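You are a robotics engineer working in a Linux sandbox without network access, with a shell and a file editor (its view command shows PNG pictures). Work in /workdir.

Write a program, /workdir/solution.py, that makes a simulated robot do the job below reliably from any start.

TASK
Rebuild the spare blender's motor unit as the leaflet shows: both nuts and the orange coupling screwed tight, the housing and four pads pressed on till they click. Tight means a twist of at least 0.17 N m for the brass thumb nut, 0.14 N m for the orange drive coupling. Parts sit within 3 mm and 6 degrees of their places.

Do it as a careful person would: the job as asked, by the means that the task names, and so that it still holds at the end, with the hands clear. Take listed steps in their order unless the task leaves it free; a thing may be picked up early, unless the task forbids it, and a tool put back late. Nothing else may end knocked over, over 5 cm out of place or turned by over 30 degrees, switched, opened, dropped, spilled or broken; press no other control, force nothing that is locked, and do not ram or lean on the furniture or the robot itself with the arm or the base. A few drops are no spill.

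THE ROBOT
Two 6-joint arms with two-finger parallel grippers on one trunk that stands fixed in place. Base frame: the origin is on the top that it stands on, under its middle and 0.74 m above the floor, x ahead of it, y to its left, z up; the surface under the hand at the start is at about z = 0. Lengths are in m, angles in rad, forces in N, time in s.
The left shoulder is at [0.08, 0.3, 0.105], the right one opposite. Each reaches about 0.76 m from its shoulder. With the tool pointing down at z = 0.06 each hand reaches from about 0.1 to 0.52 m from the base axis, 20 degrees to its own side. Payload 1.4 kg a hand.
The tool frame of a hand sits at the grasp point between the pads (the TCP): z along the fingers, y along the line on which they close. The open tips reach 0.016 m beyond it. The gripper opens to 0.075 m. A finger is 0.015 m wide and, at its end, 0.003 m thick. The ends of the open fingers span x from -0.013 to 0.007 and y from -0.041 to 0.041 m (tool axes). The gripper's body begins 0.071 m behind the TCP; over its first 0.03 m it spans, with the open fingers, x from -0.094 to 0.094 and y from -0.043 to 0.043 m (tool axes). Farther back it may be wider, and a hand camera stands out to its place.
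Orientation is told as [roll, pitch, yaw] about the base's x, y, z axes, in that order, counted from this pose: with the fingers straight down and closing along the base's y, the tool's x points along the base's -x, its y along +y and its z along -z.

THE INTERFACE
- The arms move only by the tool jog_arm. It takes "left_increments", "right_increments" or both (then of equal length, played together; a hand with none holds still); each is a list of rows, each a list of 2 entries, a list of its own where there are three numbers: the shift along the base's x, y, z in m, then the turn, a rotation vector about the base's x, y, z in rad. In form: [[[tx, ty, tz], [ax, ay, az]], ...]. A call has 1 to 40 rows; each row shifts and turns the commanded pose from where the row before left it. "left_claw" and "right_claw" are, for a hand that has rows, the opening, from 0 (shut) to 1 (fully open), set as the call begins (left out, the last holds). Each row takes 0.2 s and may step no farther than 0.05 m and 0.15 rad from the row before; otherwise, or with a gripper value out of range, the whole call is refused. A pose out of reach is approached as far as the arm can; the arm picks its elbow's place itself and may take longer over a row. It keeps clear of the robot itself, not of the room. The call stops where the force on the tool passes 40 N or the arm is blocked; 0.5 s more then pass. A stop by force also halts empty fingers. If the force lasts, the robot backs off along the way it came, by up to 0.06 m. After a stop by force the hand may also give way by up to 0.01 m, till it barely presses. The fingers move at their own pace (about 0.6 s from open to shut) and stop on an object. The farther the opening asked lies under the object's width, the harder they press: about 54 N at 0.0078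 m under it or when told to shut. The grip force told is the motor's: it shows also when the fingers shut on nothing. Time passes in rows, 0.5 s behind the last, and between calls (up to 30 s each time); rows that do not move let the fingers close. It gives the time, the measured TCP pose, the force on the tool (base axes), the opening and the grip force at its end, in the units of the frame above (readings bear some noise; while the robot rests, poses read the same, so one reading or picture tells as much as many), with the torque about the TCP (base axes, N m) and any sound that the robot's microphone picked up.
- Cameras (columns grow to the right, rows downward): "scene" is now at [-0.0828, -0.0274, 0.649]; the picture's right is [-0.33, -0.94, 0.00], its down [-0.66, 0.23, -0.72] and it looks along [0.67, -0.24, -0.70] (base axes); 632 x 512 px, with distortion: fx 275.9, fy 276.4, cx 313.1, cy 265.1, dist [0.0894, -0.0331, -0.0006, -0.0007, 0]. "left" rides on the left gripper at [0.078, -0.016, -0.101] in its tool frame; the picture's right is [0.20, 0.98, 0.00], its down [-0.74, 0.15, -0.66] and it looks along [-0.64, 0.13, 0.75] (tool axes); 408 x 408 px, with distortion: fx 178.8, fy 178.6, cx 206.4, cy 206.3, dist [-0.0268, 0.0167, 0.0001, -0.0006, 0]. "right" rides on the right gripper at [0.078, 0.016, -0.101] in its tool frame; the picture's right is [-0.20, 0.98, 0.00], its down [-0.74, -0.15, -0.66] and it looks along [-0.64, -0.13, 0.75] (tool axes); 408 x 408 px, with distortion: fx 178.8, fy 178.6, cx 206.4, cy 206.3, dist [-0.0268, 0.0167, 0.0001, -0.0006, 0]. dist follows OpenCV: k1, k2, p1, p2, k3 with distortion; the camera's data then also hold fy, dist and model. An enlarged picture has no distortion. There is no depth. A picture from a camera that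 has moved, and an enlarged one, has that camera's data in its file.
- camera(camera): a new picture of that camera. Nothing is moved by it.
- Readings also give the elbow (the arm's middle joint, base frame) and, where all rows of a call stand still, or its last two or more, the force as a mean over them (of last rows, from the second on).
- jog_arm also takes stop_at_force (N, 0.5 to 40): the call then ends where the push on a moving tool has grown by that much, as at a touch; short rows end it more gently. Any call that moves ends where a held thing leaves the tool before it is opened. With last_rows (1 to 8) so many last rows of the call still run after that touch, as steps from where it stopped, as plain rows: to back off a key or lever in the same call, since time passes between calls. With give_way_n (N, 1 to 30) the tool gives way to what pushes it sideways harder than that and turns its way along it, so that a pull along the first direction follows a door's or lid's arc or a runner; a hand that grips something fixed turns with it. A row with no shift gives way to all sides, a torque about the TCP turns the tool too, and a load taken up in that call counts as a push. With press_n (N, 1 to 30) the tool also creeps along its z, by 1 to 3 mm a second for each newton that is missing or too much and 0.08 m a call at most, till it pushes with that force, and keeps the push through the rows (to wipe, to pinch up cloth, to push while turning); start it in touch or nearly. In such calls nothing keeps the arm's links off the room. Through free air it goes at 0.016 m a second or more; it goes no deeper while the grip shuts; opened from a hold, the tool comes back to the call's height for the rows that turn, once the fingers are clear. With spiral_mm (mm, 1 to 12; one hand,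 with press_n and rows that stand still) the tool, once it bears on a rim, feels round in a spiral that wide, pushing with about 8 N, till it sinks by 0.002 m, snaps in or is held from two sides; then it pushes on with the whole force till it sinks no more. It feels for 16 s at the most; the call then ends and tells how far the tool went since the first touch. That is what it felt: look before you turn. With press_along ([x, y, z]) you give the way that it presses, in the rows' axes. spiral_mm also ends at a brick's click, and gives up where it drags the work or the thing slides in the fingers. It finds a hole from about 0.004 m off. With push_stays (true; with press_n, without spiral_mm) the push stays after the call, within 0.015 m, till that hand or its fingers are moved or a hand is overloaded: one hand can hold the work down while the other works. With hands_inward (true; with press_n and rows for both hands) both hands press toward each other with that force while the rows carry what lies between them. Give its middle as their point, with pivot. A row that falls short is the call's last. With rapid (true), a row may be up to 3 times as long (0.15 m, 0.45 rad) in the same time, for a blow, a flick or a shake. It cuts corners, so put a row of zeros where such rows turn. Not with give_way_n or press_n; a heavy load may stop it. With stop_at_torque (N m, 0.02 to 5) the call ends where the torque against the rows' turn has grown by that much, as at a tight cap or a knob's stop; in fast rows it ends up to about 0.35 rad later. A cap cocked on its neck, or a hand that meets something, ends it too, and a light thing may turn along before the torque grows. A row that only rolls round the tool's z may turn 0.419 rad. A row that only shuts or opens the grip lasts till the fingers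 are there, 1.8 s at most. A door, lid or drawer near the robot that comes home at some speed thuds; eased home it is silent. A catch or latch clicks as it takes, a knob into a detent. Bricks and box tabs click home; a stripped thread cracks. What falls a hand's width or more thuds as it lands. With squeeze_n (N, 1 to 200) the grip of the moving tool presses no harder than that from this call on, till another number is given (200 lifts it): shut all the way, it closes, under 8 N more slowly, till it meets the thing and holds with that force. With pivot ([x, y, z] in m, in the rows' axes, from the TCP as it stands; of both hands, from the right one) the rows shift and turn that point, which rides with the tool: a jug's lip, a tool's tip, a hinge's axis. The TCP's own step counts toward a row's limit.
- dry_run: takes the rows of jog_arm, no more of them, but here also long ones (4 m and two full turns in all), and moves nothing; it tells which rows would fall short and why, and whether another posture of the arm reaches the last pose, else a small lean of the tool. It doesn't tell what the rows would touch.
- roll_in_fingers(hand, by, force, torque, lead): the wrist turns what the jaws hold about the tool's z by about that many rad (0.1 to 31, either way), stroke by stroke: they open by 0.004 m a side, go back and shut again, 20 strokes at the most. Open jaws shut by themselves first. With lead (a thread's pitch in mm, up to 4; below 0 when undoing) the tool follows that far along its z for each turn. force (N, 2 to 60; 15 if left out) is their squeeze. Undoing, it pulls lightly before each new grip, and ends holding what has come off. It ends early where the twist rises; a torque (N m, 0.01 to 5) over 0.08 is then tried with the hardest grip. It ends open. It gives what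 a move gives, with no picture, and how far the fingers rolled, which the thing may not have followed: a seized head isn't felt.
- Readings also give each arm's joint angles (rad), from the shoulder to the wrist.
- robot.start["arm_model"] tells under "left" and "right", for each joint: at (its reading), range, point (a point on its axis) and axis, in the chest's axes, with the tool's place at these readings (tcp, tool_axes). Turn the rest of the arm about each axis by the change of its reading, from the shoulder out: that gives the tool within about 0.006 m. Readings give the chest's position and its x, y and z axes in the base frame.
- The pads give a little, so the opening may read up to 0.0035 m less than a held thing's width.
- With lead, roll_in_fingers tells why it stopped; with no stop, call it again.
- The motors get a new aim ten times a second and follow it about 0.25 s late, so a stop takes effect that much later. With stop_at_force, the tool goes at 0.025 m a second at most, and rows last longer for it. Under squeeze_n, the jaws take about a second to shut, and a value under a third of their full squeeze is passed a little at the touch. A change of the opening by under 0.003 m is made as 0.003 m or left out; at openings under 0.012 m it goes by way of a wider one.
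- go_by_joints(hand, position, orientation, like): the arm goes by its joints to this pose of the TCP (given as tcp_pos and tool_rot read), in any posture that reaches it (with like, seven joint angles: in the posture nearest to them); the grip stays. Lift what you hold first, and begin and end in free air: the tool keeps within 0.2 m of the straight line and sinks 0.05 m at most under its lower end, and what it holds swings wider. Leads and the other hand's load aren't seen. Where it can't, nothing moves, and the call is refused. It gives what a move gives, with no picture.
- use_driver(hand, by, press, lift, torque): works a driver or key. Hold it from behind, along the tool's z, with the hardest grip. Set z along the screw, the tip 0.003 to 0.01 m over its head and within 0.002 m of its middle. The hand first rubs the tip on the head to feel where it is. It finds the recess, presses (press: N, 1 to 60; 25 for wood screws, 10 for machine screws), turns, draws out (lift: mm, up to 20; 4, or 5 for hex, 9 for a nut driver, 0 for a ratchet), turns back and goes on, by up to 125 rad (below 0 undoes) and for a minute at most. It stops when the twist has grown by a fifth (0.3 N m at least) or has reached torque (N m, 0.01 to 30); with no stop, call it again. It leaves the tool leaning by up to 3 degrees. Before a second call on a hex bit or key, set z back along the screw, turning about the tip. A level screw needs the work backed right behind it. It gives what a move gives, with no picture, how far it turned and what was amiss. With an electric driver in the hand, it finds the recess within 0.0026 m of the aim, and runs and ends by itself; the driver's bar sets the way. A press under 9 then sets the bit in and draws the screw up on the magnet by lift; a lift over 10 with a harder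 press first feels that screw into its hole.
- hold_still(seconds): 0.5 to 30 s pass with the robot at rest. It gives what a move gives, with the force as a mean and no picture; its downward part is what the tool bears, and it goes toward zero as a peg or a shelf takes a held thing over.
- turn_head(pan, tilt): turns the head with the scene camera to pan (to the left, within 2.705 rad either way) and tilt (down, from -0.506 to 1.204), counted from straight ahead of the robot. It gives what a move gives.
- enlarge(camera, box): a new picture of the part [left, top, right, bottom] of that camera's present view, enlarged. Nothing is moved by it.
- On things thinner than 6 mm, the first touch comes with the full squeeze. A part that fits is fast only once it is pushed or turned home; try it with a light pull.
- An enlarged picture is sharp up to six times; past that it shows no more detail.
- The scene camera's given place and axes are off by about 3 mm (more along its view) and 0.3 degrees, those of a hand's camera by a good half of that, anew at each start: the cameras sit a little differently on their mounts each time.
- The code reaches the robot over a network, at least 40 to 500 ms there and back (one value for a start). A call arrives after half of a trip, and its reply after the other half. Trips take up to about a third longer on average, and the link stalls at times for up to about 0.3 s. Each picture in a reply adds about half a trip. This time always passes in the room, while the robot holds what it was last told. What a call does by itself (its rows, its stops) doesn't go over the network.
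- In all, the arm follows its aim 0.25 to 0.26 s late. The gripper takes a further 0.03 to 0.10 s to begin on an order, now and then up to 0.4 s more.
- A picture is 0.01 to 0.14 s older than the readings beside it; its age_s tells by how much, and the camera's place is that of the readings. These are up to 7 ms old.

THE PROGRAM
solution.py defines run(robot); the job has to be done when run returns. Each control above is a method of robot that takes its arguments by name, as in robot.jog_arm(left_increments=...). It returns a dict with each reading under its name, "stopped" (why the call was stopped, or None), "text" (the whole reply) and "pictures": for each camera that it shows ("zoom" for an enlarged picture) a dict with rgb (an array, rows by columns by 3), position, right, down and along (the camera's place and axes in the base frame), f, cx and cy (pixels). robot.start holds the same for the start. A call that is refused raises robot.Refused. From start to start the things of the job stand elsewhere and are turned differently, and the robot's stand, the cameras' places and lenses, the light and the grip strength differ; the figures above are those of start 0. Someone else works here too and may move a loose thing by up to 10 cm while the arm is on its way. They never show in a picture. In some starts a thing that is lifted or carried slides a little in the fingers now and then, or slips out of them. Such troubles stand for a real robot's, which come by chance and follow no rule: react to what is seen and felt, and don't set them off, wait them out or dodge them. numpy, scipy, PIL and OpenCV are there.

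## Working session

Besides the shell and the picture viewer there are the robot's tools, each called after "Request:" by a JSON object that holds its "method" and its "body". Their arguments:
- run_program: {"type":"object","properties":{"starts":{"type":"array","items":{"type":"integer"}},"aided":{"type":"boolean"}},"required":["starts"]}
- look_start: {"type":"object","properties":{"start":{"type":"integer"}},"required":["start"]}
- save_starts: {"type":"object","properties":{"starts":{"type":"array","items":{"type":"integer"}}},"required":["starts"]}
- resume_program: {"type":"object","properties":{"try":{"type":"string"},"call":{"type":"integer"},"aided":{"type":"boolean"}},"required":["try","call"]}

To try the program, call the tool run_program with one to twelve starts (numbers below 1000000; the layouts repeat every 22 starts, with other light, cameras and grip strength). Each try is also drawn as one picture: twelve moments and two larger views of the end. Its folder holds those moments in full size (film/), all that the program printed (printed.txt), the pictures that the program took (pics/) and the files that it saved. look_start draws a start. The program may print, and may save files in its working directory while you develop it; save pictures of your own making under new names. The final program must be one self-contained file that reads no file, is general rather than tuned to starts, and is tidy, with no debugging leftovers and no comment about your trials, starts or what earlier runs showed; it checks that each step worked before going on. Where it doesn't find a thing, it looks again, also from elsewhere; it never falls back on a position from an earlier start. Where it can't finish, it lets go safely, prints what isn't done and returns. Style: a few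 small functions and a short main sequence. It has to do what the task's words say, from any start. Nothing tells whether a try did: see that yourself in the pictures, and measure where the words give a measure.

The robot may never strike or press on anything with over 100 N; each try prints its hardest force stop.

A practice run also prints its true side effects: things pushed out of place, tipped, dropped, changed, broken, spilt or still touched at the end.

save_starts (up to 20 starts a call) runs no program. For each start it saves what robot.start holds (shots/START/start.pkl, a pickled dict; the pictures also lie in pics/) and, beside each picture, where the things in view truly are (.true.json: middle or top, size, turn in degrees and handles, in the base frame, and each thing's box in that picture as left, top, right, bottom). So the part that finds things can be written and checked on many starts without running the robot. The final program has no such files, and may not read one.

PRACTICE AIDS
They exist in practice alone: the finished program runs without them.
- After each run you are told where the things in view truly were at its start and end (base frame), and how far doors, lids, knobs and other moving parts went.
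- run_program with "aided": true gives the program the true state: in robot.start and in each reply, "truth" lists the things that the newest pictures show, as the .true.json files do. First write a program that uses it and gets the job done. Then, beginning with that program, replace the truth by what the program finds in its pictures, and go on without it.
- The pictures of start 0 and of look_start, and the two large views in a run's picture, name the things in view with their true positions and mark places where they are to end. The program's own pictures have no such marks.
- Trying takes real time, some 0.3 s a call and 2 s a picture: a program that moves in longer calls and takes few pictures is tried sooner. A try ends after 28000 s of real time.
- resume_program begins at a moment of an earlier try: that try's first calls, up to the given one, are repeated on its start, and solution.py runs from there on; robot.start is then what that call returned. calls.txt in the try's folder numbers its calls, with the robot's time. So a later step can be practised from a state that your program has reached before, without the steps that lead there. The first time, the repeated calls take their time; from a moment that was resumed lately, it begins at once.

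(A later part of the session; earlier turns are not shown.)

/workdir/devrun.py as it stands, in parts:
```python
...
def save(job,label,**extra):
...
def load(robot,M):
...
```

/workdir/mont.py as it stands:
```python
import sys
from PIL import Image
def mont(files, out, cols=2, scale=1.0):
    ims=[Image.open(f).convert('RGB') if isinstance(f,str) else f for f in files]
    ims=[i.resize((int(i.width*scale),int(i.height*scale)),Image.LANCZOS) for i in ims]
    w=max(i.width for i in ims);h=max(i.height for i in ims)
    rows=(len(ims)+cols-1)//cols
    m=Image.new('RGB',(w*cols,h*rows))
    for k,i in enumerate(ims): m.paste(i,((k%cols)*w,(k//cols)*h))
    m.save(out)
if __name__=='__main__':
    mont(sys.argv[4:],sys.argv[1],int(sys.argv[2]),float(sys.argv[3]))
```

```bash
cd /workdir; cat src/g_job.py src/h_build.py
```

```text
from f_bench import *  # dev


# ---------------------------------------------------------------- handling parts

GUIDES = {FAN: MOTOR, RING: HOUSING, WASHER: HOUSING, COUPLING: HOUSING, PAD: HOUSING}  # else the chassis


def take(bench, arm, thing, planned):
    """Grip a thing with the tool turned as planned, and lift it."""
    part, offset = thing.part, planned[:3, 3] - thing.T[:3, 3]
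    if not arm.calibrated:
        bench.calibrate(arm)
    over = part.top - part.tips
    bench.travel(arm, arm.joints_for(raised(planned, over + 0.02)), opening=part.width + SPARE)
    bench.look(arm, thing, 0.025)
    yaw = wrap(yaw_of(thing.T) + part.across - yaw_of(planned @ pose(R=DOWN)), np.pi) if part.across else 0
    R = turn((0, 0, yaw)) @ planned[:3, :3]
    arm.line_up(pose(thing.T[:3, 3] + offset + (0, 0, over + 0.006), R), 0.003)
    bench.look(arm, thing, 0.004)
    T = pose(thing.T[:3, 3] + offset, R)
    for _ in range(3):
        arm.move(T, pace=0.006)
        if norm(gap(arm.tool, T)[:3]) < 0.0018:
            break
    note("at grip", gap(T, arm.tool))
    arm.grip(0, part.squeeze)
    note("gripped", arm.opening, arm.readings[arm.side + "_finger_force"], gap(T, arm.tool))
    if abs(arm.opening - part.width + 0.002) > 0.004:
        raise Trouble(f"the fingers did not close on the {thing}")
    arm.held, arm.hold, arm.taken_at = thing, inv(arm.tool) @ thing.T, (thing.T, T)
    arm.hold[1, 3] = 0
    arm.move(raised(arm.tool, 0.025), pace=0.01)


def let_go(arm):
    thing = arm.held
    thing.T, arm.held = arm.tool @ arm.hold, None
    arm.grip(thing.part.width + SPARE)
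    arm.move(raised(arm.tool, thing.part.top - thing.part.tips + 0.015), pace=0.01)


def tool_for(arm, T, planned):
    """The tool pose that puts the held thing at T, turned as near to the plan as its shape allows."""
    yaw, period = yaw_of(inv(T) @ planned @ arm.hold), arm.held.part.period
    return T @ standing(0, 0, 0, yaw - (wrap(yaw, period) if period else 0)) @ inv(arm.hold)


def set_down(bench, arm, spot, planned):
    """Stand the held thing on the bench."""
    thing = arm.held
    bench.travel(arm, arm.joints_for(tool_for(arm, raised(spot, 0.02), planned)))
    arm.move(tool_for(arm, raised(spot, 0.008), planned), pace=0.006)
    arm.move(tool_for(arm, raised(spot, -0.006), planned), pace=0.004)
    note("set down", gap(spot, arm.tool @ arm.hold), arm.readings[arm.side + "_ft_force"])
    arm.relax()
    let_go(arm)
    thing.T, thing.z = upright(thing.T, spot[2, 3]), spot[2, 3]


def relay_spot(bench):
    """A free, level place on the bench that both arms reach well."""
    points = bench.obstacles()[::5]
    places = [standing(x, y, 0) for x in np.arange(0.12, 0.3, 0.02) for y in np.arange(-0.14, 0.15, 0.02)]

    def cost(T):
        edge = min([abs(cv2.pointPolygonTest(mat, tuple(T[:2, 3]), True)) for mat in bench.mats], default=1)
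        free = min(norm(points[:, :2] - T[:2, 3], axis=1).min() - 0.11, edge - 0.045, 0)
        return max(norm(T[:2, 3] - arm.base[:2]) for arm in bench.arms) - 10 * free

    T = min(places, key=cost)
    return raised(T, bench.ground(T))


def choose_grip(bench, thing, goal, lift):
    """The arm and the tool poses for moving a thing to its goal; out of easy reach, it is passed on first."""
    points = bench.obstacles(thing)

    def best(start, end, height):
        return min(((*plan_grip(arm, thing.part, start, end, height, points), arm) for arm in bench.arms),
                   key=lambda plan: plan[0])

    cost, pick, place, arm = best(thing.T, goal, lift)
    note("plan", thing, arm.side, cost)
    if cost > 0.6 and thing.part.radius < 0.05 and thing.part is not WASHER:
        spot = relay_spot(bench)
        first, second = best(thing.T, spot, 0.03), best(spot, goal, lift)
        note("relay", spot[:3, 3], first[0], second[0])
        if first[0] + second[0] < cost - 0.5:
            _, pick, place, arm = first
            take(bench, arm, thing, pick)
            set_down(bench, arm, spot, place)
            cost, pick, place, arm = best(thing.T, goal, lift)
    if cost > 5:
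        raise Trouble(f"no arm can bring the {thing} to its place")
    return arm, pick, place


def watch_housing(bench, arm):
    """Measure the held housing against the chassis with the scene camera, as it hides it from the hand's."""
    housing, chassis = arm.held, bench.built(CHASSIS)
    others = bench.blockers(chassis)
    view = bench.scene(np.vstack([housing.surface(), chassis.surface()]), 0.015)
    C, score = fit(view, CHASSIS.shape, chassis.T, (0.01, 0.003, 0.004, 0.02), 0.02, others)
    note("scene", chassis, view, C, score)
    view.T = chassis.T @ inv(C) @ view.T
    H, score2 = fit(view, HOUSING.shape, housing.T, (0.005, 0.005, 0.03, 0.03), 0.015)
    note("scene", housing, view, H, score2)
    if min(score, score2) < 0.4:
        raise Trouble("the housing and the chassis are not both in sight")
    arm.hold = inv(arm.tool) @ H


from g_job import *  # dev


# ---------------------------------------------------------------- building parts in

THREADS = {NUT: (0.006, 0.3), COUPLING: (0.005, 0.25)}  # the way that it screws down, and the twist to give it
SNAPS = {HOUSING: 0.002, PAD: 0.002}  # how far over its seat it waits for the push


class Fitting:
    """One part on the way to its seat."""

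    def __init__(self, bench, part, seat, entry):
        self.bench, self.part, self.seat, self.entry = bench, part, seat, entry
        self.rest = THREADS[part][0] if part in THREADS else SNAPS.get(part, 0)
        self.thing = self.arm = self.planned = None

    @property
    def goal(self):
        return self.bench.built(CHASSIS).T @ self.seat

    @property
    def guide(self):
        return self.bench.built(GUIDES.get(self.part, CHASSIS))

    def over(self, height):
        """The tool pose that holds the part so high over its seat."""
        return tool_for(self.arm, self.goal @ pose((0, 0, height)), self.planned)

    def height(self):
        return gap(self.over(0), self.arm.tool)[2]

    def measure(self, reach):
        if self.part is HOUSING:
            return watch_housing(self.bench, self.arm)
        self.bench.look(self.arm, self.guide, reach)
        self.bench.look_at_held(self.arm)

    def bring(self):
        """Fetch the part and hold it just over its guide."""
        loose = self.bench.all(self.part)
        if not loose:
            raise Trouble(f"no {self.part.name} is in sight")
        self.thing = min(loose, key=lambda t: norm(gap(t.T, self.goal)[:2]))
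        lift = {MOTOR: 0.082, HOUSING: 0.14}.get(self.part, self.entry + HOVER)
        self.arm, pick, self.planned = choose_grip(self.bench, self.thing, self.goal, lift)
        take(self.bench, self.arm, self.thing, pick)
        self.bench.travel(self.arm, self.arm.joints_for(self.over(lift)))
        self.measure(0.025)
        if lift > self.entry + HOVER:
            self.arm.line_up(self.over(lift - 0.003), 0.0015)
            self.measure(0.004)
            self.arm.move(self.over(self.entry + 0.01), pace=0.008)
            self.measure(0.004)

    def lower(self):
        """Slide the part down its guide, feeling round where it catches; tells whether it came to rest."""
        arm = self.arm
        arm.line_up(self.over(self.entry + 0.005), 0.001)
        self.measure(0.003)
        arm.line_up(self.over(self.entry + 0.002), 0.0007)
        for level in (self.entry - 0.007, self.rest - 0.003):
            if self.height() > max(level, self.rest) + 0.001:
                arm.move(raised(arm.tool, level - self.height()), pace=0.005)
                note("lowered", self.thing, "to", level, "at", self.miss(), arm.readings[arm.side + "_ft_force"])
            if self.height() > max(level, self.rest) + 0.004:
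                arm.relax()
                found = arm.press(5, 0.6, spiral_mm=4)["stopped"]
                note("SPIRAL", self.thing, "at", self.miss())
                if not found:
                    arm.relax()
                    break
        self.measure(0.004)
        note("SEEN", self.thing, self.miss(), gap(self.over(0), arm.tool)[3:])
        return self.height() < self.rest + 0.004

    def miss(self):  # dev
        return turn((0, 0, -yaw_of(self.arm.tool @ pose(R=DOWN)))) @ gap(self.over(0), self.arm.tool)[:3]  # dev

    def push_home(self):
        """Push till the part clicks."""
        for force in (10, 20, 30):
            reply = self.arm.press(force, 3)
            note("pushed", force, self.miss(), gap(self.over(0), self.arm.tool)[3:], reply[self.arm.side + "_ft_force"])
            if "click" in reply["text"]:
                return self.arm.relax()
        self.arm.relax()
        raise Trouble(f"the {self.thing} did not click")

    def insert(self):
        for _ in range(3):
            if self.lower():
                break
            self.arm.move(raised(self.arm.tool, self.entry + 0.015 - self.height()), pace=0.008)
        else:
            raise Trouble(f"the {self.thing} does not go on")
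        if self.part in SNAPS:
            self.push_home()
        let_go(self.arm)
        self.thing.T, self.thing.z, self.thing.seated = self.goal, self.seat[2, 3], True

    def check(self):
        """Look whether the part lies on its seat."""
        thing, arm = self.thing, self.arm
        view = arm.view(thing.surface())
        T, score = fit(view, self.part.shape, thing.T, (0.002, 0.002, 0.03, 0.03), 0.004, self.bench.blockers(thing))
        note("CHECK", thing, view, T, score)


# ---------------------------------------------------------------- screwing

def widest_stroke(arm, part, foot, points):
    """The longest run of grips round the part, anticlockwise, that the arm can swing through freely."""
    def free(T):
        return arm.solve(T)[1] > 0.08 and room(T, part.width + 0.012, points) > 0.004

    yaws = arm.bearing(foot[:3, 3]) + np.arange(-2, 2.05, 0.1)
    runs = [(tilt, list(run)) for tilt in (0, 0.1, 0.2, 0.3)
            for ok, run in itertools.groupby(yaws, lambda yaw: free(grasp(part, foot, yaw, tilt))) if ok]
    return max([(run[-1] - run[0] - 4 * tilt, tilt, run[0], run[-1]) for tilt, run in runs], default=(-9,))


def screw(fitting):
    """Run the part down its thread in quick strokes, then tighten it slowly with the hardest grip."""
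    bench, part = fitting.bench, fitting.part
    way, twist = THREADS[part]
    points = bench.obstacles(fitting.thing)
    points = points[points[:, 2] > fitting.goal[2, 3] + part.top]
    plans = {arm: widest_stroke(arm, part, raised(fitting.goal, way / 3), points) for arm in bench.arms}
    arm = fitting.arm = max(plans, key=lambda a: plans[a][0] + 0.5 * (a is fitting.arm))
    note("strokes", arm.side, str(plans[arm]))
    if len(plans[arm]) < 4:
        raise Trouble(f"no arm can turn the {part.name}")
    _, tilt, end, start = plans[arm]
    wide = part.width + 0.012

    def grip_at(yaw, dz=0.0):
        return grasp(part, raised(fitting.goal, way / 3 + dz), yaw, tilt)

    def swing(a, b, dz, step=0.4, **options):
        yaws = np.linspace(a, b, int(abs(b - a) / step) + 2)
        return arm.glide([grip_at(yaw, dz) for yaw in yaws], spin=0.44, rapid=step > 0.15, **options)

    def reach_back():
        yaw = start + wrap(yaw_of(arm.tool @ pose(R=DOWN)) - start + np.pi / 2) - np.pi / 2
        swing(yaw, start, 0, opening=wide)

    if not arm.calibrated:
        bench.calibrate(arm)
    bench.travel(arm, arm.joints_for(grip_at(start, 0.025)), wide)
    bench.look(arm, fitting.guide, 0.015)
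    arm.relax()
    arm.glide([grip_at(start, dz) for dz in (0.02, 0.01, 0)], squeeze_n=200)
    for stroke in range(int(70 / (start - end))):
        stopped = swing(start, end, -0.004, opening=part.width - 0.004, stop_at_torque=0.12)
        note("stroke", stroke, gap(grip_at(end), arm.tool)[:3], arm.readings[arm.side + "_moment"], arm.opening)
        if stopped or arm.readings[arm.side + "_moment"][2] > 0.2:
            arm.grip(wide)
            reach_back()
            arm.grip(0)
            stopped = swing(start, end, 0, 0.06, stop_at_torque=twist)
            note("tighten", gap(grip_at(start), arm.tool), arm.readings[arm.side + "_moment"], arm.opening)
            if "torque" in stopped:
                arm.grip(wide)
                return arm.move(raised(arm.tool, 0.03), pace=0.01)
        reach_back()
    arm.move(raised(arm.tool, 0.03), pace=0.01)
    raise Trouble(f"the {part.name} does not come tight")


# ---------------------------------------------------------------- the job

def free_hands(bench):
    """Put back what the hands hold, and open them."""
    for arm in bench.arms:
        if arm.held and arm.opening > arm.held.part.width / 3:
            arm.move(raised(arm.tool, 0.03), pace=0.01)
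            set_down(bench, arm, *arm.taken_at)
        arm.held = None


def build_in(bench, part, seat, entry):
    """Fit one part; after trouble, look the bench over and try again."""
    for tries_left in range(3, -1, -1):
        fitting = Fitting(bench, part, seat, entry)
        try:
            fitting.bring()
            fitting.insert()
            break
        except Trouble as trouble:
            note("TROUBLE", str(trouble))
            if not tries_left:
                raise
            free_hands(bench)
            bench.survey()
    if part in THREADS:
        screw(fitting)
    fitting.check()
```

View /workdir/start0/pics/000_scene.png

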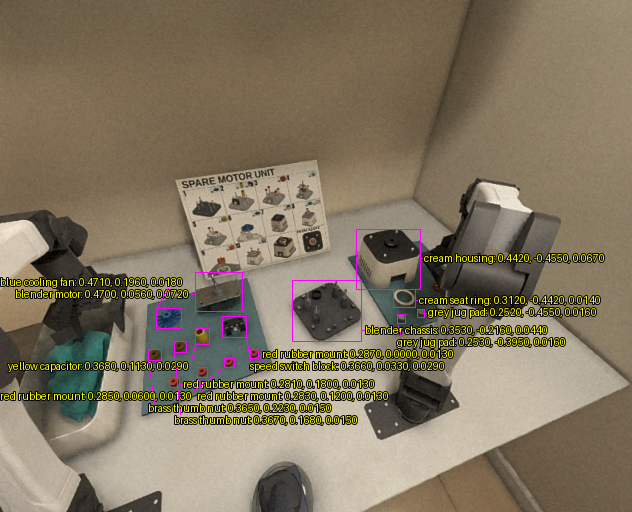

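```bash
cd /workdir; ls runs/019_start0 runs/019_start0/* | head -80; cat runs/019_start0/log.txt | cut -c1-260 | head -90; cat sheet.py; cat ck.py; ls pics
```

```text
runs/019_start0/calls.txt
runs/019_start0/ck_29.5.pkl
runs/019_start0/film.png
runs/019_start0/log.txt
runs/019_start0/printed.txt
runs/019_start0/solution.py
runs/019_start0/survey_9.jpg
runs/019_start0/survey_9.pkl

runs/019_start0:
calls.txt
ck_29.5.pkl
film
film.png
log.txt
pics
printed.txt
solution.py
survey_9.jpg
survey_9.pkl
v

runs/019_start0/film:
00_0s.png
01_9s.png
02_11s.png
03_35s.png
04_42s.png
05_47s.png
06_54s.png
07_61s.png
08_68s.png
09_81s.png
10_86s.png
11_91s.png

runs/019_start0/pics:
000_left.json
000_left.png
000_right.json
000_right.png
000_scene.json
000_scene.png
002_zoom.json
002_zoom.png
005_zoom.json
005_zoom.png
007_scene.json
007_scene.png
008_zoom.json
008_zoom.png
009_zoom.json
009_zoom.png
010_zoom.json
010_zoom.png
011_zoom.json
011_zoom.png
012_zoom.json
012_zoom.png
013_zoom.json
013_zoom.png
014_zoom.json
014_zoom.png
015_zoom.json
015_zoom.png
016_zoom.json
016_zoom.png
017_zoom.json
017_zoom.png
021_zoom.json
021_zoom.png
024_zoom.json
024_zoom.png
027_zoom.json
027_zoom.png
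030_zoom.json
030_zoom.png
037_zoom.json
037_zoom.png
040_zoom.json
   9.1 survey 19
  29.5 CHECKPOINT before housing call 17
  29.5 plan housing right 0.6018
  34.4 travel right -0 0  [  3.13  -0.49   6.7    4.67 -34.84  -2.75]
  34.4 look #1 chassis 0.86 d [ -2.9   2.2  -3.    3.4  22.9 -15. ] at [ 350.4 -217.    -3. ]
  34.4 offsets [  1.7 -16.3   6.8 -11.3   7.6 -13.9]
  37.8 travel right -0 0  [ -2.9   0.8  -2.5 -14.1   4.4  -5.6]
  37.8 look #2 chassis 0.85 d [ 1.7 -0.9  0.5 -2.2  0.  -5.3] at [ 355.1 -220.1    0.5]
  37.8 offsets [  2.5 -18.3  10.2 -12.7   5.9 -16.3]
  41.6 travel right -0.07 0  [-4.   2.8 -2.   8.8 19.4 12.7]
  41.6 look #3 housing 0.75 d [ 1.   1.5  2.7 -8.8 -1.  -3.3] at [ 443.2 -456.6   10.7]
  45.8 line_up 1 [-0.5 -0.4  0.6 -3.5 -4.9 -3.2]
  45.8 look #4 housing 0.71 d [-0.1 -0.5  0.2 -2.6 -0.6  2.2] at [ 444.3 -453.9    9.2]
  47.3 at grip [-0.   0.9  0.8 -0.1 -7.1  3. ]
  48.8 gripped 0.0416 54.4 [ -0.2   0.4   1.    1.1 -10.5   2. ]
  53.8 travel right -0.15 0  [ -1.1  -6.1   1.9 -17.2   3.1   1.3]
  53.8 scene #5 chassis 0.79 d [ 0.1 -0.   0.  -0.4 -1.7 -1.9] at [ 353.5 -219.2    0. ]
  53.8 scene #6 housing 0.82 d [-3.2 -5.   1.5 -7.4 -1.2  1.5] at [ 348.7 -232.3  156.4]
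  58.0 line_up 1 [ 0.9  0.4  0.7 -2.6 -1.3  0.7]
  58.0 scene #7 chassis 0.80 d [-0.2  0.2  0.3 -0.  -0.2  0.4] at [ 353.2 -218.9    0.3]
  58.0 scene #8 housing 0.81 d [-0.   0.8 -0.2 -3.8 -2.   1. ] at [ 352.3 -218.4  149. ]
  61.4 scene #9 chassis 0.62 d [-2.5  2.2  3.5 -0.6  1.   6.3] at [ 350.8 -216.9    3.5]
  61.4 scene #10 housing 0.85 d [ 2.4 -2.3 -2.3  1.9 -0.2 -5.5] at [ 354.2 -222.7   62.9]
  63.8 line_up 0 [-0.4 -0.4 -0.4 -1.5 -1.  -1.9]
  63.8 scene #11 chassis 0.63 d [-2.3  2.   3.3 -0.3  0.9  5.9] at [ 351.  -217.2    3.3]
  63.8 scene #12 housing 0.85 d [ 0.2  0.4  0.2  0.3 -1.1  0.3] at [ 353.8 -218.2   60.6]
  69.7 line_up 2 [ 0.  -0.3 -0.3 -1.1  2.2 -3.4]
  70.7 lowered housing to 0.035 at [-1.1  0.1 34.7] [3.4, 2.0, -0.7]
  73.1 lowered housing to -0.001 at [-0.7 -0.8  0.2] [2.5, 1.7, 1.8]
  73.1 scene #13 chassis 0.47 d [-6.   3.8 -0.8  0.2 -0.1 -0.3] at [ 347.4 -215.3   -0.8]
  73.1 scene #14 housing 0.84 d [ 4.5 -2.2  3.9 -0.4  0.1  3.1] at [ 358.  -222.3   17.1]
  73.1 SEEN housing [ 3.1 -4.1  4.1] [-0.7 -4.6  7. ]
  77.2 pushed 10 [ 4.  -4.2  2.5] [ 11.6 -49.3   6.4] [-1.4, 0.3, 10.5]
  77.2   < jog_arm heard: snap
  80.8 pushed 20 [ 3.8 -4.1 -2.1] [ 19.1 -81.2   7.7] [-7.1, -1.3, 19.2]
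  84.4 pushed 30 [ 3.7 -4.3 -3.1] [  25.4 -104.8    7. ] [-14.3, -2.4, 29.6]
  85.2 TROUBLE the housing did not click
  90.9 travel right -0.35 0  [-31.4  10.9   2.7  35.8 100.9  -9.4]
  90.9 CRASH Traceback (most recent call last):
  File "/workdir/src/h_build.py", line 188, in build_in
    fitting.insert()
    ~~~~~~~~~~~~~~^^
  File "/workdir/src/h_build.py", line 98, in insert
    self.push_home()
    ~~~~~~~~~~~~~~^^
  File "/workdir/src/h_build.py", line 88, in push_home
    raise Trouble(f"the {self.thing} did not click")
a_geometry.Trouble: the housing did not click

During handling of the above exception, another exception occurred:

Traceback (most recent call last):
  File "solution.py", line 14, in run
    build_in(b,part,seat,entry); truth(b,part)
    ~~~~~~~~^^^^^^^^^^^^^^^^^^^
  File "/workdir/src/h_build.py", line 194, in build_in
    free_hands(bench)
    ~~~~~~~~~~^^^^^^^
  File "/workdir/src/h_build.py", line 178, in free_hands
    set_down(bench, arm, *arm.taken_at)
    ~~~~~~~~^^^^^^^^^^^^^^^^^^^^^^^^^^^
  File "/workdir/src/g_job.py", line 52, in set_down
    bench.travel(arm, arm.joints_for(tool_for(arm, raised(spot, 0.02), planned)))
    ~~~~~~~~~~~~^^^^^^^^^^^^^^^^^^^^^^^^^^^^^^^^^^^^^^^^^^^^^^^^^^^^^^^^^^^^^^^^^
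  File "/workdir/src/f_bench.py", line 159, in travel
    raise Trouble(f"the {arm.side} arm was stopped on its way")
a_geometry.Trouble: the right arm was stopped on its way

import sys,glob
from mont import mont
d=glob.glob('/workdir/runs/*'+sys.argv[1])[-1]; ids=[]
for a in sys.argv[2:]:
    x=a.split('-'); ids+=range(int(x[0]),int(x[-1])+1)
import os
fs=[f for f in (f'{d}/v/{i:03d}.jpg' for i in ids) if os.path.exists(f)]
mont(fs,'/tmp/a.png',min(len(fs),4))
import sys,pickle,glob; sys.path.insert(0,'/workdir/src'); sys.path.insert(0,'/workdir')
import builtins; builtins.note=lambda *a:0
import h_build as M
from h_build import *
np.set_printoptions(linewidth=200,suppress=True,precision=1)
class U(pickle.Unpickler):
    def persistent_load(s,n): return getattr(M,n.upper())
def ck(run,i=-1):
    f=sorted(glob.glob(f'/workdir/runs/{run}/ck_*.pkl'),key=lambda f:float(f.split('ck_')[1][:-4]))[i]
    b,start,n,label=U(open(f,'rb')).load(); print(f,n,label); return b
c1.py
p1.py
s1.py
s3.py
v1.py
```

```bash
cd /workdir; grep -n CHECKPOINT runs/019_start*/log.txt; cut -c1-260 runs/019_start21/log.txt | head -70
```

```text
runs/019_start0/log.txt:2:  29.5 CHECKPOINT before housing call 17
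runs/019_start21/log.txt:2:  34.6 CHECKPOINT before housing call 17
runs/019_start6/log.txt:151: 315.0 CHECKPOINT before housing call 188
   9.4 survey 19
  34.6 CHECKPOINT before housing call 17
  34.6 plan housing right 0.9571
  39.0 travel right -0 0  [ -0.99  -1.09   0.87   1.8  -11.86  -5.32]
  39.0 look #1 housing 0.82 d [ 13.7   2.9   9.3   1.3 -94.8   2.5] at [ 424.5 -201.1   17.3]
  39.0 offsets [-16.6  53.9 -49.6  84.3 -25.3  -8.2]
  43.1 travel right -0 0  [ -2.    0.4   0.  -14.1   8.1   5. ]
  43.1 look #2 housing 0.75 d [-7.8 -1.1  1.2  8.9 -4.2 -6.4] at [ 402.9 -205.     9.2]
  43.1 offsets [-11.8  69.9 -65.   87.7 -19.7  -7.7]
  47.3 travel right -0.07 0  [  2.7   0.5   5.8   8.1 -14.7  -2. ]
  47.3 look #3 housing 0.68 d [-4.3 -4.8  3.   3.3 -4.1 -2.8] at [ 406.5 -208.7   11. ]
  50.1 line_up 0 [-0.1 -0.  -0.   4.1  2.3 -3.4]
  50.1 look #4 housing 0.58 d [-0.3 -0.5  0.8 -0.1 -0.9  0.2] at [ 404.8 -210.1    9.9]
  52.2 at grip [ 0.9 -0.4  1.2 -0.3 -6.1  0.5]
  53.9 gripped 0.0413 56.7 [ 0.4  0.4  0.8  4.9 -3.8  4.7]
  62.2 travel right -0.5 0  [  4.4  -4.6  -6.1 -45.    2.9   1.8]
  62.2 scene #5 chassis 0.81 d [ 0.1  0.  -0.3 -0.8  0.  -0.3] at [337.4  79.5  -0.3]
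  62.2 scene #6 housing 0.81 d [  9.8 -11.7   3.6   4.    6.3   2.1] at [351.2  57.8 150.4]
  67.2 line_up 1 [ 0.2 -1.   1.5 -1.7  3.9  7.5]
  67.2 scene #7 chassis 0.83 d [ 0.4  0.1 -0.8 -0.3 -0.   0.8] at [337.8  79.6  -0.8]
  67.2 scene #8 housing 0.89 d [-2.4  1.2 -2.9 -2.1  6.5  7. ] at [335.2  81.7 145.7]
  71.1 scene #9 chassis 0.80 d [-0.2 -0.1  0.1  0.3  0.7  1.9] at [337.2  79.4   0.1]
  71.1 scene #10 housing 0.89 d [ 0.9  0.1 -1.9 -3.   0.7 -3.8] at [336.2  74.8  62.5]
  81.9 line_up 4 [-0.5 -0.2  0.9 -1.1 -3.3 -4.1]
  81.9 scene #11 chassis 0.84 d [-0.1 -0.1 -0.1 -0.   0.9  0.2] at [337.3  79.4  -0.1]
  81.9 scene #12 housing 0.87 d [-0.2  0.   0.2  0.7 -0.6  0.9] at [337.3  79.9  59.3]
  86.8 line_up 1 [-0.6  0.2 -1.  -3.1 -2.7 -1.9]
  88.2 lowered housing to 0.035 at [-0.7 -1.1 34.6] [2.5, 4.7, 0.9]
  90.6 lowered housing to -0.001 at [-1.4 -0.8  2.6] [1.0, 3.5, -0.6]
  90.6 scene #13 chassis 0.95 d [-0.3 -0.1  0.3  0.1  0.9  0.5] at [337.1  79.4   0.3]
  90.6 scene #14 housing 0.86 d [ 1.   0.6  0.6  2.3 -0.9  1.6] at [337.3  79.4  16.2]
  90.6 SEEN housing [-0.6 -1.2  3.3] [8.9 3.3 5.8]
  95.2 pushed 10 [ 1.4 -0.7  1.5] [ 48.7 -36.6  16.6] [-2.9, -2.2, 8.5]
  98.9 pushed 20 [ 1.1 -0.3 -1. ] [ 91.7 -76.9  20.5] [-9.5, -10.8, 17.5]
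 102.7 pushed 30 [28.5  6.8 -9. ] [ 219.1 -188.3    9.7] [-13.5, -11.0, 20.9]
 103.8 TROUBLE the housing did not click
 112.1 travel right -0.5 0.02169  [ -7.   -1.3   3.7  14.7  40.1 -14.9]
 115.7 set down [ 21.7   7.8  14.7  26.5 -81.1  16.6] [2.3, -2.9, 7.0]
 120.9 travel left -0 0  [ 0.  -0.8  0.1  1.9  2.6 -3.8]
 125.0 travel right -0 0  [  2.6   1.6   3.4 -10.7  -2.4   7.3]
 125.0 survey 19
 125.0 plan housing right 1.038
 151.6 travel right -0 0  [ -2.5  -2.9   7.5  -5.9  -9.4 -27.9]
 151.6 look #15 housing 0.65 d [-8.1 -5.   4.2 -3.4  3.8  3.2] at [ 401.5 -215.8   12.2]
 154.3 line_up 0 [  0.8  -2.    1.    1.3   1.6 -11.7]
 154.3 look #16 housing 0.61 d [-0.1 -2.   0.2  3.6 -3.6 -6.7] at [ 401.4 -216.6    9.5]
 158.4 at grip [ 2.2  1.   1.   7.7 -8.9  0.9]
 160.2 gripped 0.0413 56.7 [ 2.   1.3  1.   7.4 -8.8  1.7]
 168.8 travel right -0.5 0  [  0.8  -5.7  -4.3 -51.    1.7   5.1]
 168.8 scene #17 chassis 0.85 d [ 0.3  0.2 -0.5 -0.2 -0.9 -0.1] at [354.  103.2  -0.5]
 168.8 scene #18 housing 0.73 d [ 11.5 -12.1   5.2   5.5   8.7   5. ] at [365.8  79.  153.9]
 175.5 line_up 2 [ 0.4 -1.6  0.7  2.9  2.8  2. ]
 175.5 scene #19 chassis 0.89 d [ 0.3  0.2 -0.4 -0.3 -0.1 -0.6] at [354.  103.2  -0.4]
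 175.5 scene #20 housing 0.83 d [-0.5  1.9 -1.   1.9 -0.7  8.3] at [353.1 106.1 148.4]
 179.5 scene #21 chassis 0.86 d [-1.2 -0.6  1.5  0.5  1.1 -1.3] at [352.5 102.4   1.5]
 179.5 scene #22 housing 0.90 d [ 2.2  1.8 -3.  -3.   1.3 -0.4] at [354.5  99.4  62.4]
 184.3 line_up 1 [-0.3 -0.3  0.4 -1.7  3.1 -4.1]
 184.3 scene #23 chassis 0.84 d [-0.  -0.1 -0.4  0.6  1.  -0.1] at [353.7 102.9  -0.4]
 184.3 scene #24 housing 0.90 d [-0.8 -0.4  1.8 -0.8  0.1 -1.6] at [353.7 103.2  61.4]
 197.1 line_up 5 [ 0.2  0.1 -0.4  2.   2.2 -2.6]
 198.3 lowered housing to 0.035 at [-0.8 -1.2 34.9] [0.8, 5.7, -0.8]
 200.8 lowered housing to -0.001 at [-1.2 -1.8  5. ] [1.9, 5.2, -0.4]
 200.8 scene #25 chassis 0.46 d [-4.8  0.1 -0.7  0.1 -0.1 -2.7] at [348.9 103.1  -0.7]
 200.8 scene #26 housing 0.86 d [ 4.4 -0.   2.  -0.9  1.3  1.5] at [358.4 101.7  20. ]
 200.8 SEEN housing [ 2.7 -4.   7. ] [ 6.4 -2.7  3.8]
 209.8 line_up 2 [-0.4  0.4 -1.   2.2  1.2 -5.4]
 209.8 scene #27 chassis 0.84 d [ 0.  -0.  -0.4  1.   1.   0.2] at [353.8 103.   -0.4]
 209.8 scene #28 housing 0.90 d [-4.9 -0.7 -3.  -2.5 -0.1  0.9] at [349.4 101.7  58. ]
 218.6 line_up 3 [-0.4 -0.9  1.3 -5.6 -2.4  3.7]
 219.9 lowered housing to 0.035 at [-0.2 -0.6 33.4] [1.2, 4.0, -2.9]
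```

View /workdir/runs/019_start21/film.png

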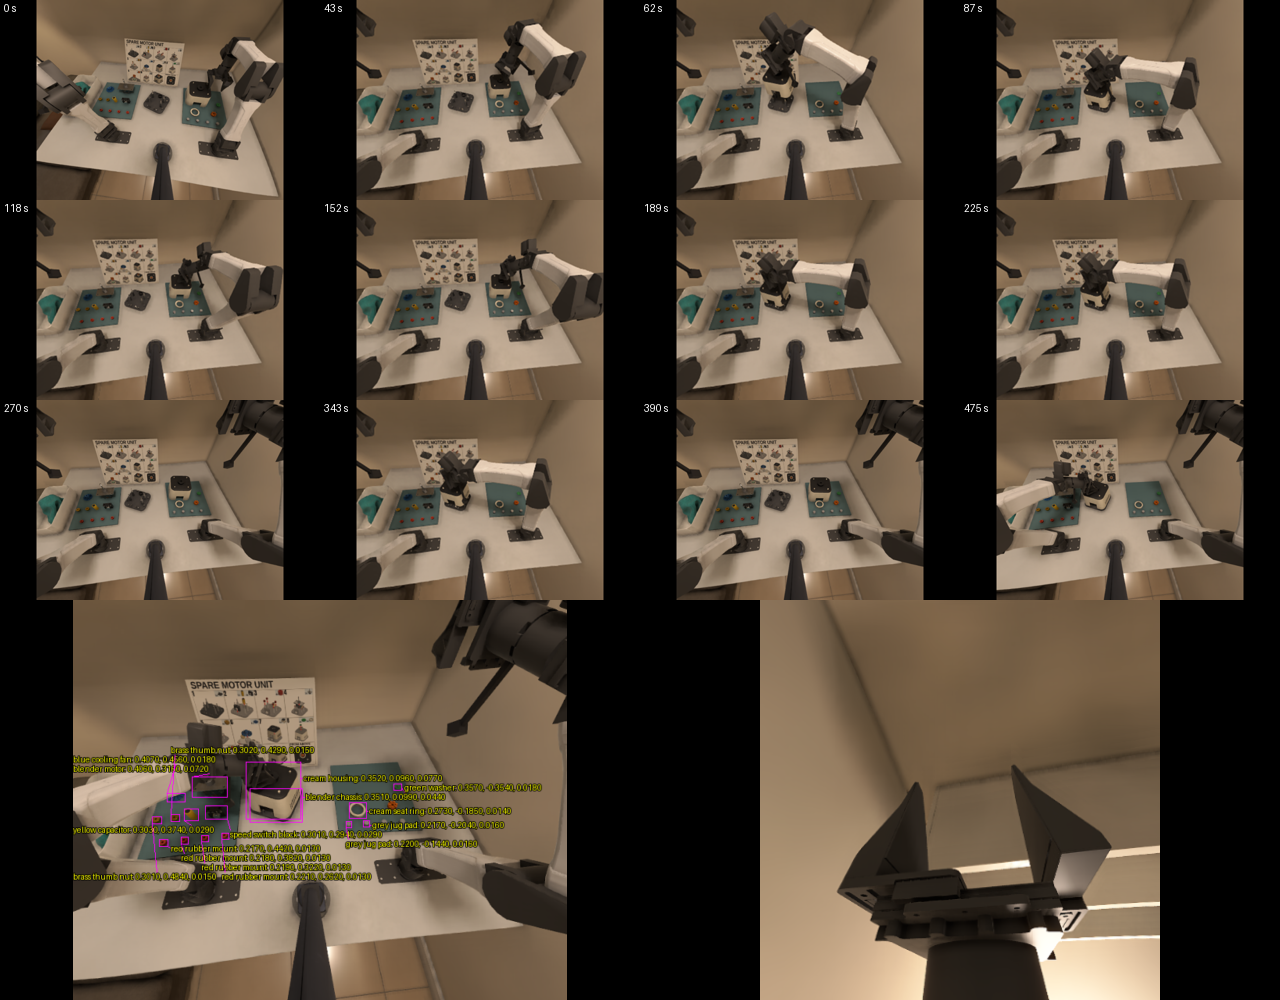

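```bash
cd /workdir; sed -n 150,230p runs/019_start6/log.txt | cut -c1-220; ls runs/019_start6/v | tail -3
```

```text
 311.9    TRUE fan [[0.302, 0.104], [0.092, 0.111], -143.0, 0]
 315.0 CHECKPOINT before housing call 188
 315.0 plan housing right 0.9335
 322.1 travel left -0.25 0  [ 0.2 -0.3  2.1  6.5 -9.4  4.5]
 326.3 travel right -0 0  [  1.1  -0.1   1.8  16.3 -15.9  -3.2]
 326.3 look #61 housing 0.85 d [ 12.6   5.7   4.6 -47.4 -64.9  53.5] at [ 421.5 -193.2   12.6]
 326.3 offsets [-54.5  14.8 -11.6  45.1 -60.6  13.1]
 330.6 travel right -0 0  [ -0.5  -0.1  -1.4 -21.8  -1.1   0.3]
 330.6 look #62 housing 0.73 d [-2.   2.7  1.   3.2 -5.  -4.9] at [ 407.  -196.2    9. ]
 330.6 offsets [-56.8  21.  -16.   48.1 -59.8   8.1]
 335.6 travel right -0 0  [ 1.3  0.8 -2.6 -2.3 19.7  4.3]
 335.6 look #63 housing 0.65 d [  1.5  -2.4   2.   -8.8 -13.8 -12.6] at [ 410.4 -201.3   10. ]
 340.6 line_up 1 [-1.6 -0.4 -1.5  1.8  3.  -2.8]
 340.6 look #64 housing 0.56 d [-0.2  0.1 -0.1  0.9 -0.5  1.6] at [ 406.2 -197.1    8.2]
 345.1 at grip [ 1.5  0.5  0.7  3.2 -7.6  2.7]
 346.9 gripped 0.0409 57 [ 1.   0.5  0.7  6.3 -6.3  5.2]
 353.8 travel right -0.15 0  [  5.5  -6.7  -2.6 -42.9 -13.1   2. ]
 353.8 scene #65 chassis 0.71 d [ 11.  -11.3   1.1  -0.4   1.3 -16.7] at [302.   95.2   0.8]
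 353.8 scene #66 housing 0.79 d [-13.8   3.1  -3.9 -15.1  -5.7  32.5] at [284.3  97.2 146.2]
 361.1 line_up 2 [-1.  -0.3 -1.4 -4.7 -1.4 -6.2]
 361.1 scene #67 chassis 0.72 d [ 11.  -11.3   1.1  -0.3   0.7 -16.8] at [302.   95.2   0.8]
 361.1 scene #68 housing 0.82 d [-2.   0.4 -1.3 -2.3  4.6  2.8] at [289.7 107.2 149.9]
 365.2 scene #69 chassis 0.83 d [ 11.6 -10.5   0.1   0.4   0.7 -12.4] at [302.7  95.9  -0.2]
 365.2 scene #70 housing 0.84 d [ 0.2 -2.4  0.5 -1.1  2.6 -3.3] at [287.1  99.2  64. ]
 372.4 line_up 2 [-0.3 -0.4  1.  -0.2 -3.2  3.3]
 372.4 scene #71 chassis 0.83 d [ 10.6 -11.2   2.    0.7   1.1 -12. ] at [301.6  95.2   1.7]
 372.4 scene #72 housing 0.85 d [ 1.2  0.3 -1.4 -0.5 -1.5 -1.3] at [292.1 107.   57.4]
 377.5 line_up 1 [ 0.4 -0.5 -1.   3.6  5.8  0.3]
 378.8 lowered housing to 0.035 at [-1.3 -0.5 34.6] [0.4, 4.5, 0.9]
 381.3 lowered housing to -0.001 at [-1.4  0.6  3.3] [0.3, 4.0, 0.3]
 381.3 scene #73 chassis 0.64 d [ 10.5 -10.4   0.4  -0.    0.1   4.1] at [301.5  96.1   0.1]
 381.3 scene #74 housing 0.84 d [  0.5  -1.4   1.7   1.5   1.9 -13.5] at [290.7 104.9  17.7]
 381.3 SEEN housing [-2.1 -1.2  5. ] [  5.1  -2.6 -11.6]
 386.1 pushed 10 [-0.7 -1.   2.7] [ 60.3 -34.7 -14.3] [-3.4, -0.3, 7.1]
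 390.0 pushed 20 [-0.9 -0.1  0.6] [106.3 -71.  -22.3] [-10.6, -9.2, 16.8]
 390.0   < jog_arm stops so far: 1, the hardest at 42 N | stopped in row 12 (right hand): the force on the tool passed its limit at 42 N (the readings are from after the stop); the commanded pose is now the measured one
 393.2 pushed 30 [-1.1 -0.1  2.7] [ 137.  -112.6  -38.9] [-0.6, -0.7, 1.6]
 393.2   < go_by_joints stops so far: 1, the hardest at 42 N
 394.3 TROUBLE the housing did not click
 394.3   < jog_arm stops so far: 1, the hardest at 42 N
 395.8   < jog_arm stops so far: 1, the hardest at 42 N
 402.9 travel right -0.5 0  [ -7.4  -2.    7.7  29.5  36.7 -15.1]
 402.9   < jog_arm stops so far: 1, the hardest at 42 N
 404.6   < jog_arm stops so far: 1, the hardest at 42 N
 406.5 set down [ 12.2   1.9   3.9   4.1 -41.1   7.4] [1.6, -0.7, 3.5]
 406.5   < go_by_joints stops so far: 1, the hardest at 42 N
 407.6   < jog_arm stops so far: 1, the hardest at 42 N
 408.9   < jog_arm stops so far: 1, the hardest at 42 N
 410.4   < jog_arm stops so far: 1, the hardest at 42 N
 412.1 travel left -0 0  [-0.1 -1.   1.6  3.4 -7.2 -3.4]
 412.1   < jog_arm stops so far: 1, the hardest at 42 N
 417.4 travel right -0 0  [  2.    1.7   4.2 -15.2  -7.5   7.5]
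 417.4   < turn_head stops so far: 1, the hardest at 42 N
 417.4 CRASH Traceback (most recent call last):
  File "/workdir/src/h_build.py", line 188, in build_in
    fitting.insert()
    ~~~~~~~~~~~~~~^^
  File "/workdir/src/h_build.py", line 98, in insert
    self.push_home()
    ~~~~~~~~~~~~~~^^
  File "/workdir/src/h_build.py", line 88, in push_home
    raise Trouble(f"the {self.thing} did not click")
a_geometry.Trouble: the housing did not click

During handling of the above exception, another exception occurred:

Traceback (most recent call last):
  File "solution.py", line 14, in run
    build_in(b,part,seat,entry); truth(b,part)
    ~~~~~~~~^^^^^^^^^^^^^^^^^^^
  File "/workdir/src/h_build.py", line 195, in build_in
    bench.survey()
    ~~~~~~~~~~~~^^
  File "/workdir/src/f_bench.py", line 75, in survey
    self.find_unit(view)
    ~~~~~~~~~~~~~~^^^^^^
  File "/workdir/src/f_bench.py", line 90, in find_unit
    raise Trouble(f"the {cover} is not in sight")
a_geometry.Trouble: the chassis is not in sight

073.pkl
074.jpg
074.pkl
```

```bash
cd /workdir; grep -h "CHECK \|TRUE" runs/019_start6/log.txt runs/019_start1/log.txt | grep -v chassis | cut -c1-170; echo; grep -h " look #" runs/019_start*/log.txt runs/012_start*/log.txt | awk '{print $4,$5}' | sort | awk '{s[$1]=s[$1]" "$2} END{for(k in s)print k,s[k]}' | cut -c1-200; grep -h " held #" runs/019_start*/log.txt runs/012_start*/log.txt | awk '{print $4,$5}' | sort | awk '{s[$1]=s[$1]" "$2} END{for(k in s)print k,s[k]}' | cut -c1-200
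python3 -c "
import pickle,cv2,numpy as np
from PIL import Image
d=pickle.load(open('runs/019_start21/survey_9.pkl','rb')); im=cv2.imdecode(d['rgb'],1); print(im.shape)
Image.fromarray(im).resize((im.shape[1]*2//3,im.shape[0]*2//3)).save('/tmp/a.png')
"
```

```text
  83.8 CHECK #11 mount 0.84 d [-1.3  0.9  0.9 -1.4 -4.4  0. ] at [324.1 146.2  59.5]
  83.8    TRUE mount [[0.332, 0.145], [0.058, 0.068], -53.0, 0]
 121.9 CHECK #20 mount 0.77 d [-0.8  1.3  0.9 -2.3 -4.4  0. ] at [262.7  65.9  59.6]
 121.9    TRUE mount [[0.272, 0.062], [0.058, 0.068], -91.0, 0]
 121.9    TRUE mount [[0.332, 0.145], [0.058, 0.068], -53.0, 0]
 164.0 CHECK #29 mount 0.81 d [ 0.4  0.6  0.9 -3.9 -9.6  0. ] at [305.1  58.7  59.7]
 164.0    TRUE mount [[0.316, 0.054], [0.058, 0.068], -112.0, 0]
 164.0    TRUE mount [[0.272, 0.062], [0.058, 0.068], -91.0, 0]
 164.0    TRUE mount [[0.332, 0.145], [0.058, 0.068], -53.0, 0]
 207.8 CHECK #38 mount 0.82 d [-0.6  1.5  0.9 -1.3 -5.7 -0. ] at [276.3 157.7  59.9]
 207.8    TRUE mount [[0.289, 0.153], [0.058, 0.068], -145.0, 0]
 207.8    TRUE mount [[0.316, 0.054], [0.058, 0.068], -112.0, 0]
 207.8    TRUE mount [[0.272, 0.062], [0.058, 0.068], -91.0, 0]
 207.8    TRUE mount [[0.332, 0.145], [0.058, 0.068], -53.0, 0]
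 262.9 CHECK #51 motor 0.76 d [-0.8  0.6  0.9  2.9 10.9  0.2] at [288.9 107.   17.7]
 262.9    TRUE motor [[0.302, 0.103], [0.018, 0.146], -101.0, 0]
 311.9 CHECK #60 fan 0.72 d [ 0.6  1.   0.6 -3.9  2.3  0. ] at [291.6 107.2  92.3]
 311.9    TRUE fan [[0.302, 0.104], [0.092, 0.111], -143.0, 0]
  69.9 CHECK #11 mount 0.86 d [-0.1 -0.4  0.8 -4.1 -5.6 -0. ] at [ 380.4 -175.9   59.5]
  69.9    TRUE mount [[0.375, -0.177], [0.058, 0.068], -128.0, 0]
 101.0 CHECK #20 mount 0.65 d [-1.   0.2  0.9  2.1 54.1 -0. ] at [ 328.2 -260.3   59.5]
 101.0    TRUE mount [[0.32, -0.263], [0.058, 0.068], -150.0, 0]
 101.0    TRUE mount [[0.375, -0.177], [0.058, 0.068], -128.0, 0]
 134.4 CHECK #29 mount 0.74 d [-0.6 -0.   0.3  1.2 21.7  0. ] at [ 375.1 -265.3   59.1]
 134.4    TRUE mount [[0.363, -0.268], [0.058, 0.068], -152.0, 0]
 134.4    TRUE mount [[0.32, -0.263], [0.058, 0.068], -150.0, 0]
 134.4    TRUE mount [[0.375, -0.177], [0.058, 0.068], -128.0, 0]
 176.7 CHECK #38 mount 0.55 d [  1.   -0.2   0.6 -12.8  32.8  -0. ] at [ 345.  -169.1   59.6]
 176.7    TRUE mount [[0.332, -0.172], [0.058, 0.068], -133.0, 0]
 176.7    TRUE mount [[0.363, -0.268], [0.058, 0.068], -152.0, 0]
 176.7    TRUE mount [[0.32, -0.263], [0.058, 0.068], -150.0, 0]
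 176.7    TRUE mount [[0.375, -0.177], [0.058, 0.068], -128.0, 0]
 221.7 CHECK #51 motor 0.72 d [-1.6 -1.7  1.  -8.5 11.4 -4.7] at [ 355.7 -220.5   18. ]
 221.7    TRUE motor [[0.347, -0.22], [0.018, 0.146], -97.0, 0]

switch  0.85 0.86 0.88 0.91 0.91 0.93
fan  0.77 0.88
nut  0.63 0.69 0.72 0.73 0.79 0.80
capacitor  0.80 0.82 0.83 0.86 0.89 0.94
motor  0.73 0.74 0.75 0.77 0.79 0.79 0.81 0.83 0.83 0.85 0.87
mount  0.06 0.66 0.68 0.71 0.72 0.72 0.72 0.73 0.73 0.74 0.76 0.78 0.78 0.78 0.78 0.79 0.79 0.79 0.80 0.80 0.80 0.81 0.81 0.81 0.82 0.82 0.82 0.82 0.82 0.83 0.83 0.84 0.84 0.84 0.84 0.85 0.85 0.85 0.8
chassis  0.32 0.61 0.62 0.65 0.67 0.68 0.68 0.69 0.69 0.70 0.70 0.70 0.70 0.70 0.71 0.71 0.71 0.72 0.72 0.72 0.73 0.73 0.73 0.73 0.73 0.73 0.73 0.73 0.73 0.75 0.75 0.75 0.75 0.75 0.76 0.76 0.76 0.76 0
housing  0.56 0.58 0.60 0.61 0.62 0.65 0.65 0.67 0.68 0.71 0.73 0.75 0.75 0.75 0.82 0.85
switch  0.71 0.76 0.78 0.78 0.80 0.80 0.86 0.86 0.91
fan  0.67 0.68 0.73
nut  0.77 0.82 0.82 0.84 0.85
capacitor  0.67 0.69 0.69 0.71 0.75 0.77 0.77 0.78 0.79
motor  0.71 0.74 0.74 0.77 0.80 0.80 0.80 0.81 0.81 0.82 0.82 0.83 0.84 0.85 0.86 0.86 0.87 0.88 0.89 0.89
mount  0.36 0.39 0.41 0.41 0.41 0.41 0.43 0.43 0.44 0.45 0.45 0.46 0.46 0.46 0.46 0.46 0.47 0.47 0.47 0.47 0.47 0.48 0.48 0.48 0.49 0.49 0.49 0.49 0.49 0.49 0.50 0.50 0.51 0.51 0.52 0.53 0.53 0.56 0.5
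(958, 2388, 3)
```

View /tmp/a.png

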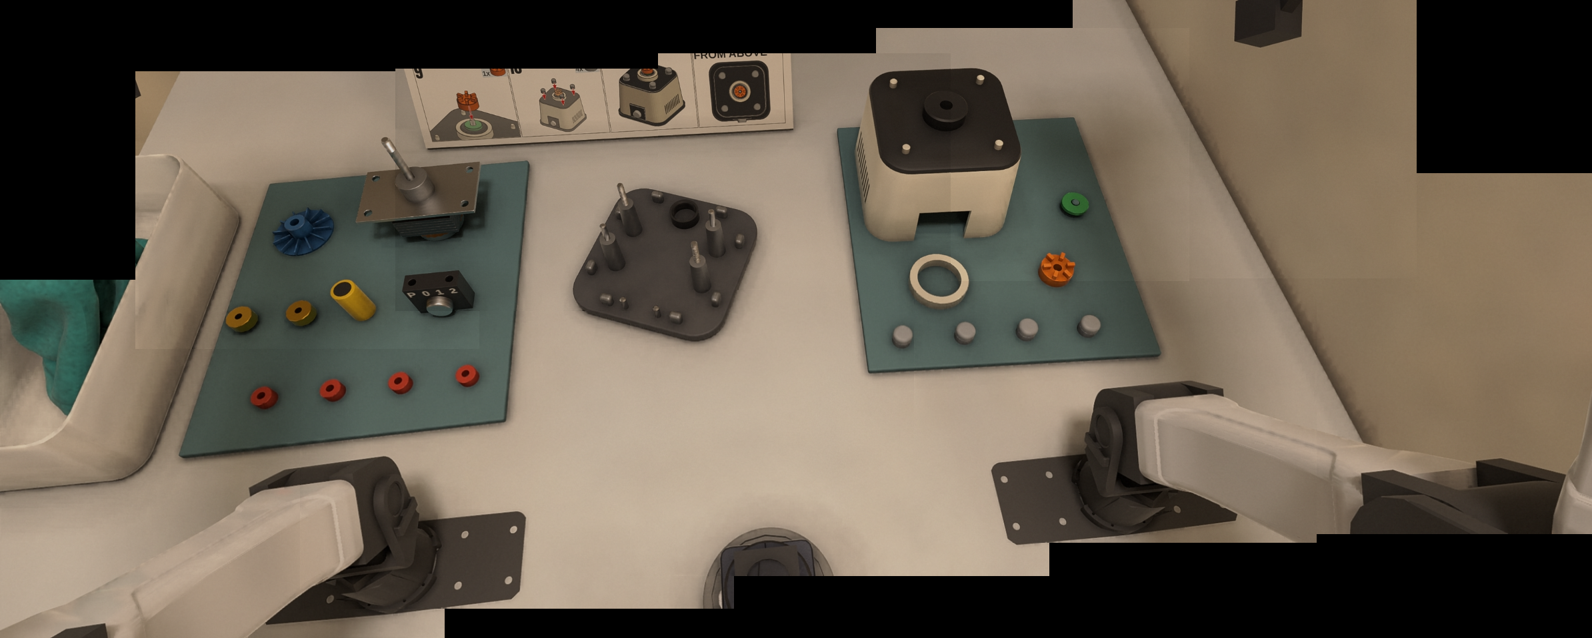

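```bash
cd /workdir; grep " held #" runs/019_start1/log.txt | head -8 | cut -c1-140; python3 sheet.py 019_start1 6 8 10 11 15 17 19 20
```

```text
  54.2 held #6 mount 0.51 d [ 0.7 -0.2 -0.5 -1.7 31.7  0. ] at [ 380.1 -173.2  110.8]
  60.2 held #8 mount 0.43 d [-0.7 -0.1  0.7 -0.3  9.6  0. ] at [ 381.  -177.    93.9]
  67.2 held #10 mount 0.74 d [-1.  -0.2  1.   1.   7.3  0.1] at [ 381.1 -176.    60.6]
  87.1 held #15 mount 0.47 d [ 1.2 -0.1 -0.2 -2.  32.2  0.1] at [ 330.  -258.2  110.2]
  91.5 held #17 mount 0.46 d [-0.1 -0.2  0.1 -1.1  6.8  0. ] at [ 328.8 -260.6   92.4]
  98.2 held #19 mount 0.71 d [-2.   0.1  1.8 12.6 25.3  0.2] at [ 328.8 -260.6   58.5]
 120.3 held #24 mount 0.45 d [ 0.4 -0.3  0.2  0.9 28.6 -0.3] at [ 379.  -266.8  103.4]
 124.7 held #26 mount 0.47 d [ 0.   0.2 -0.2  7.1 10.7  0. ] at [ 375.  -265.7   83.5]
```

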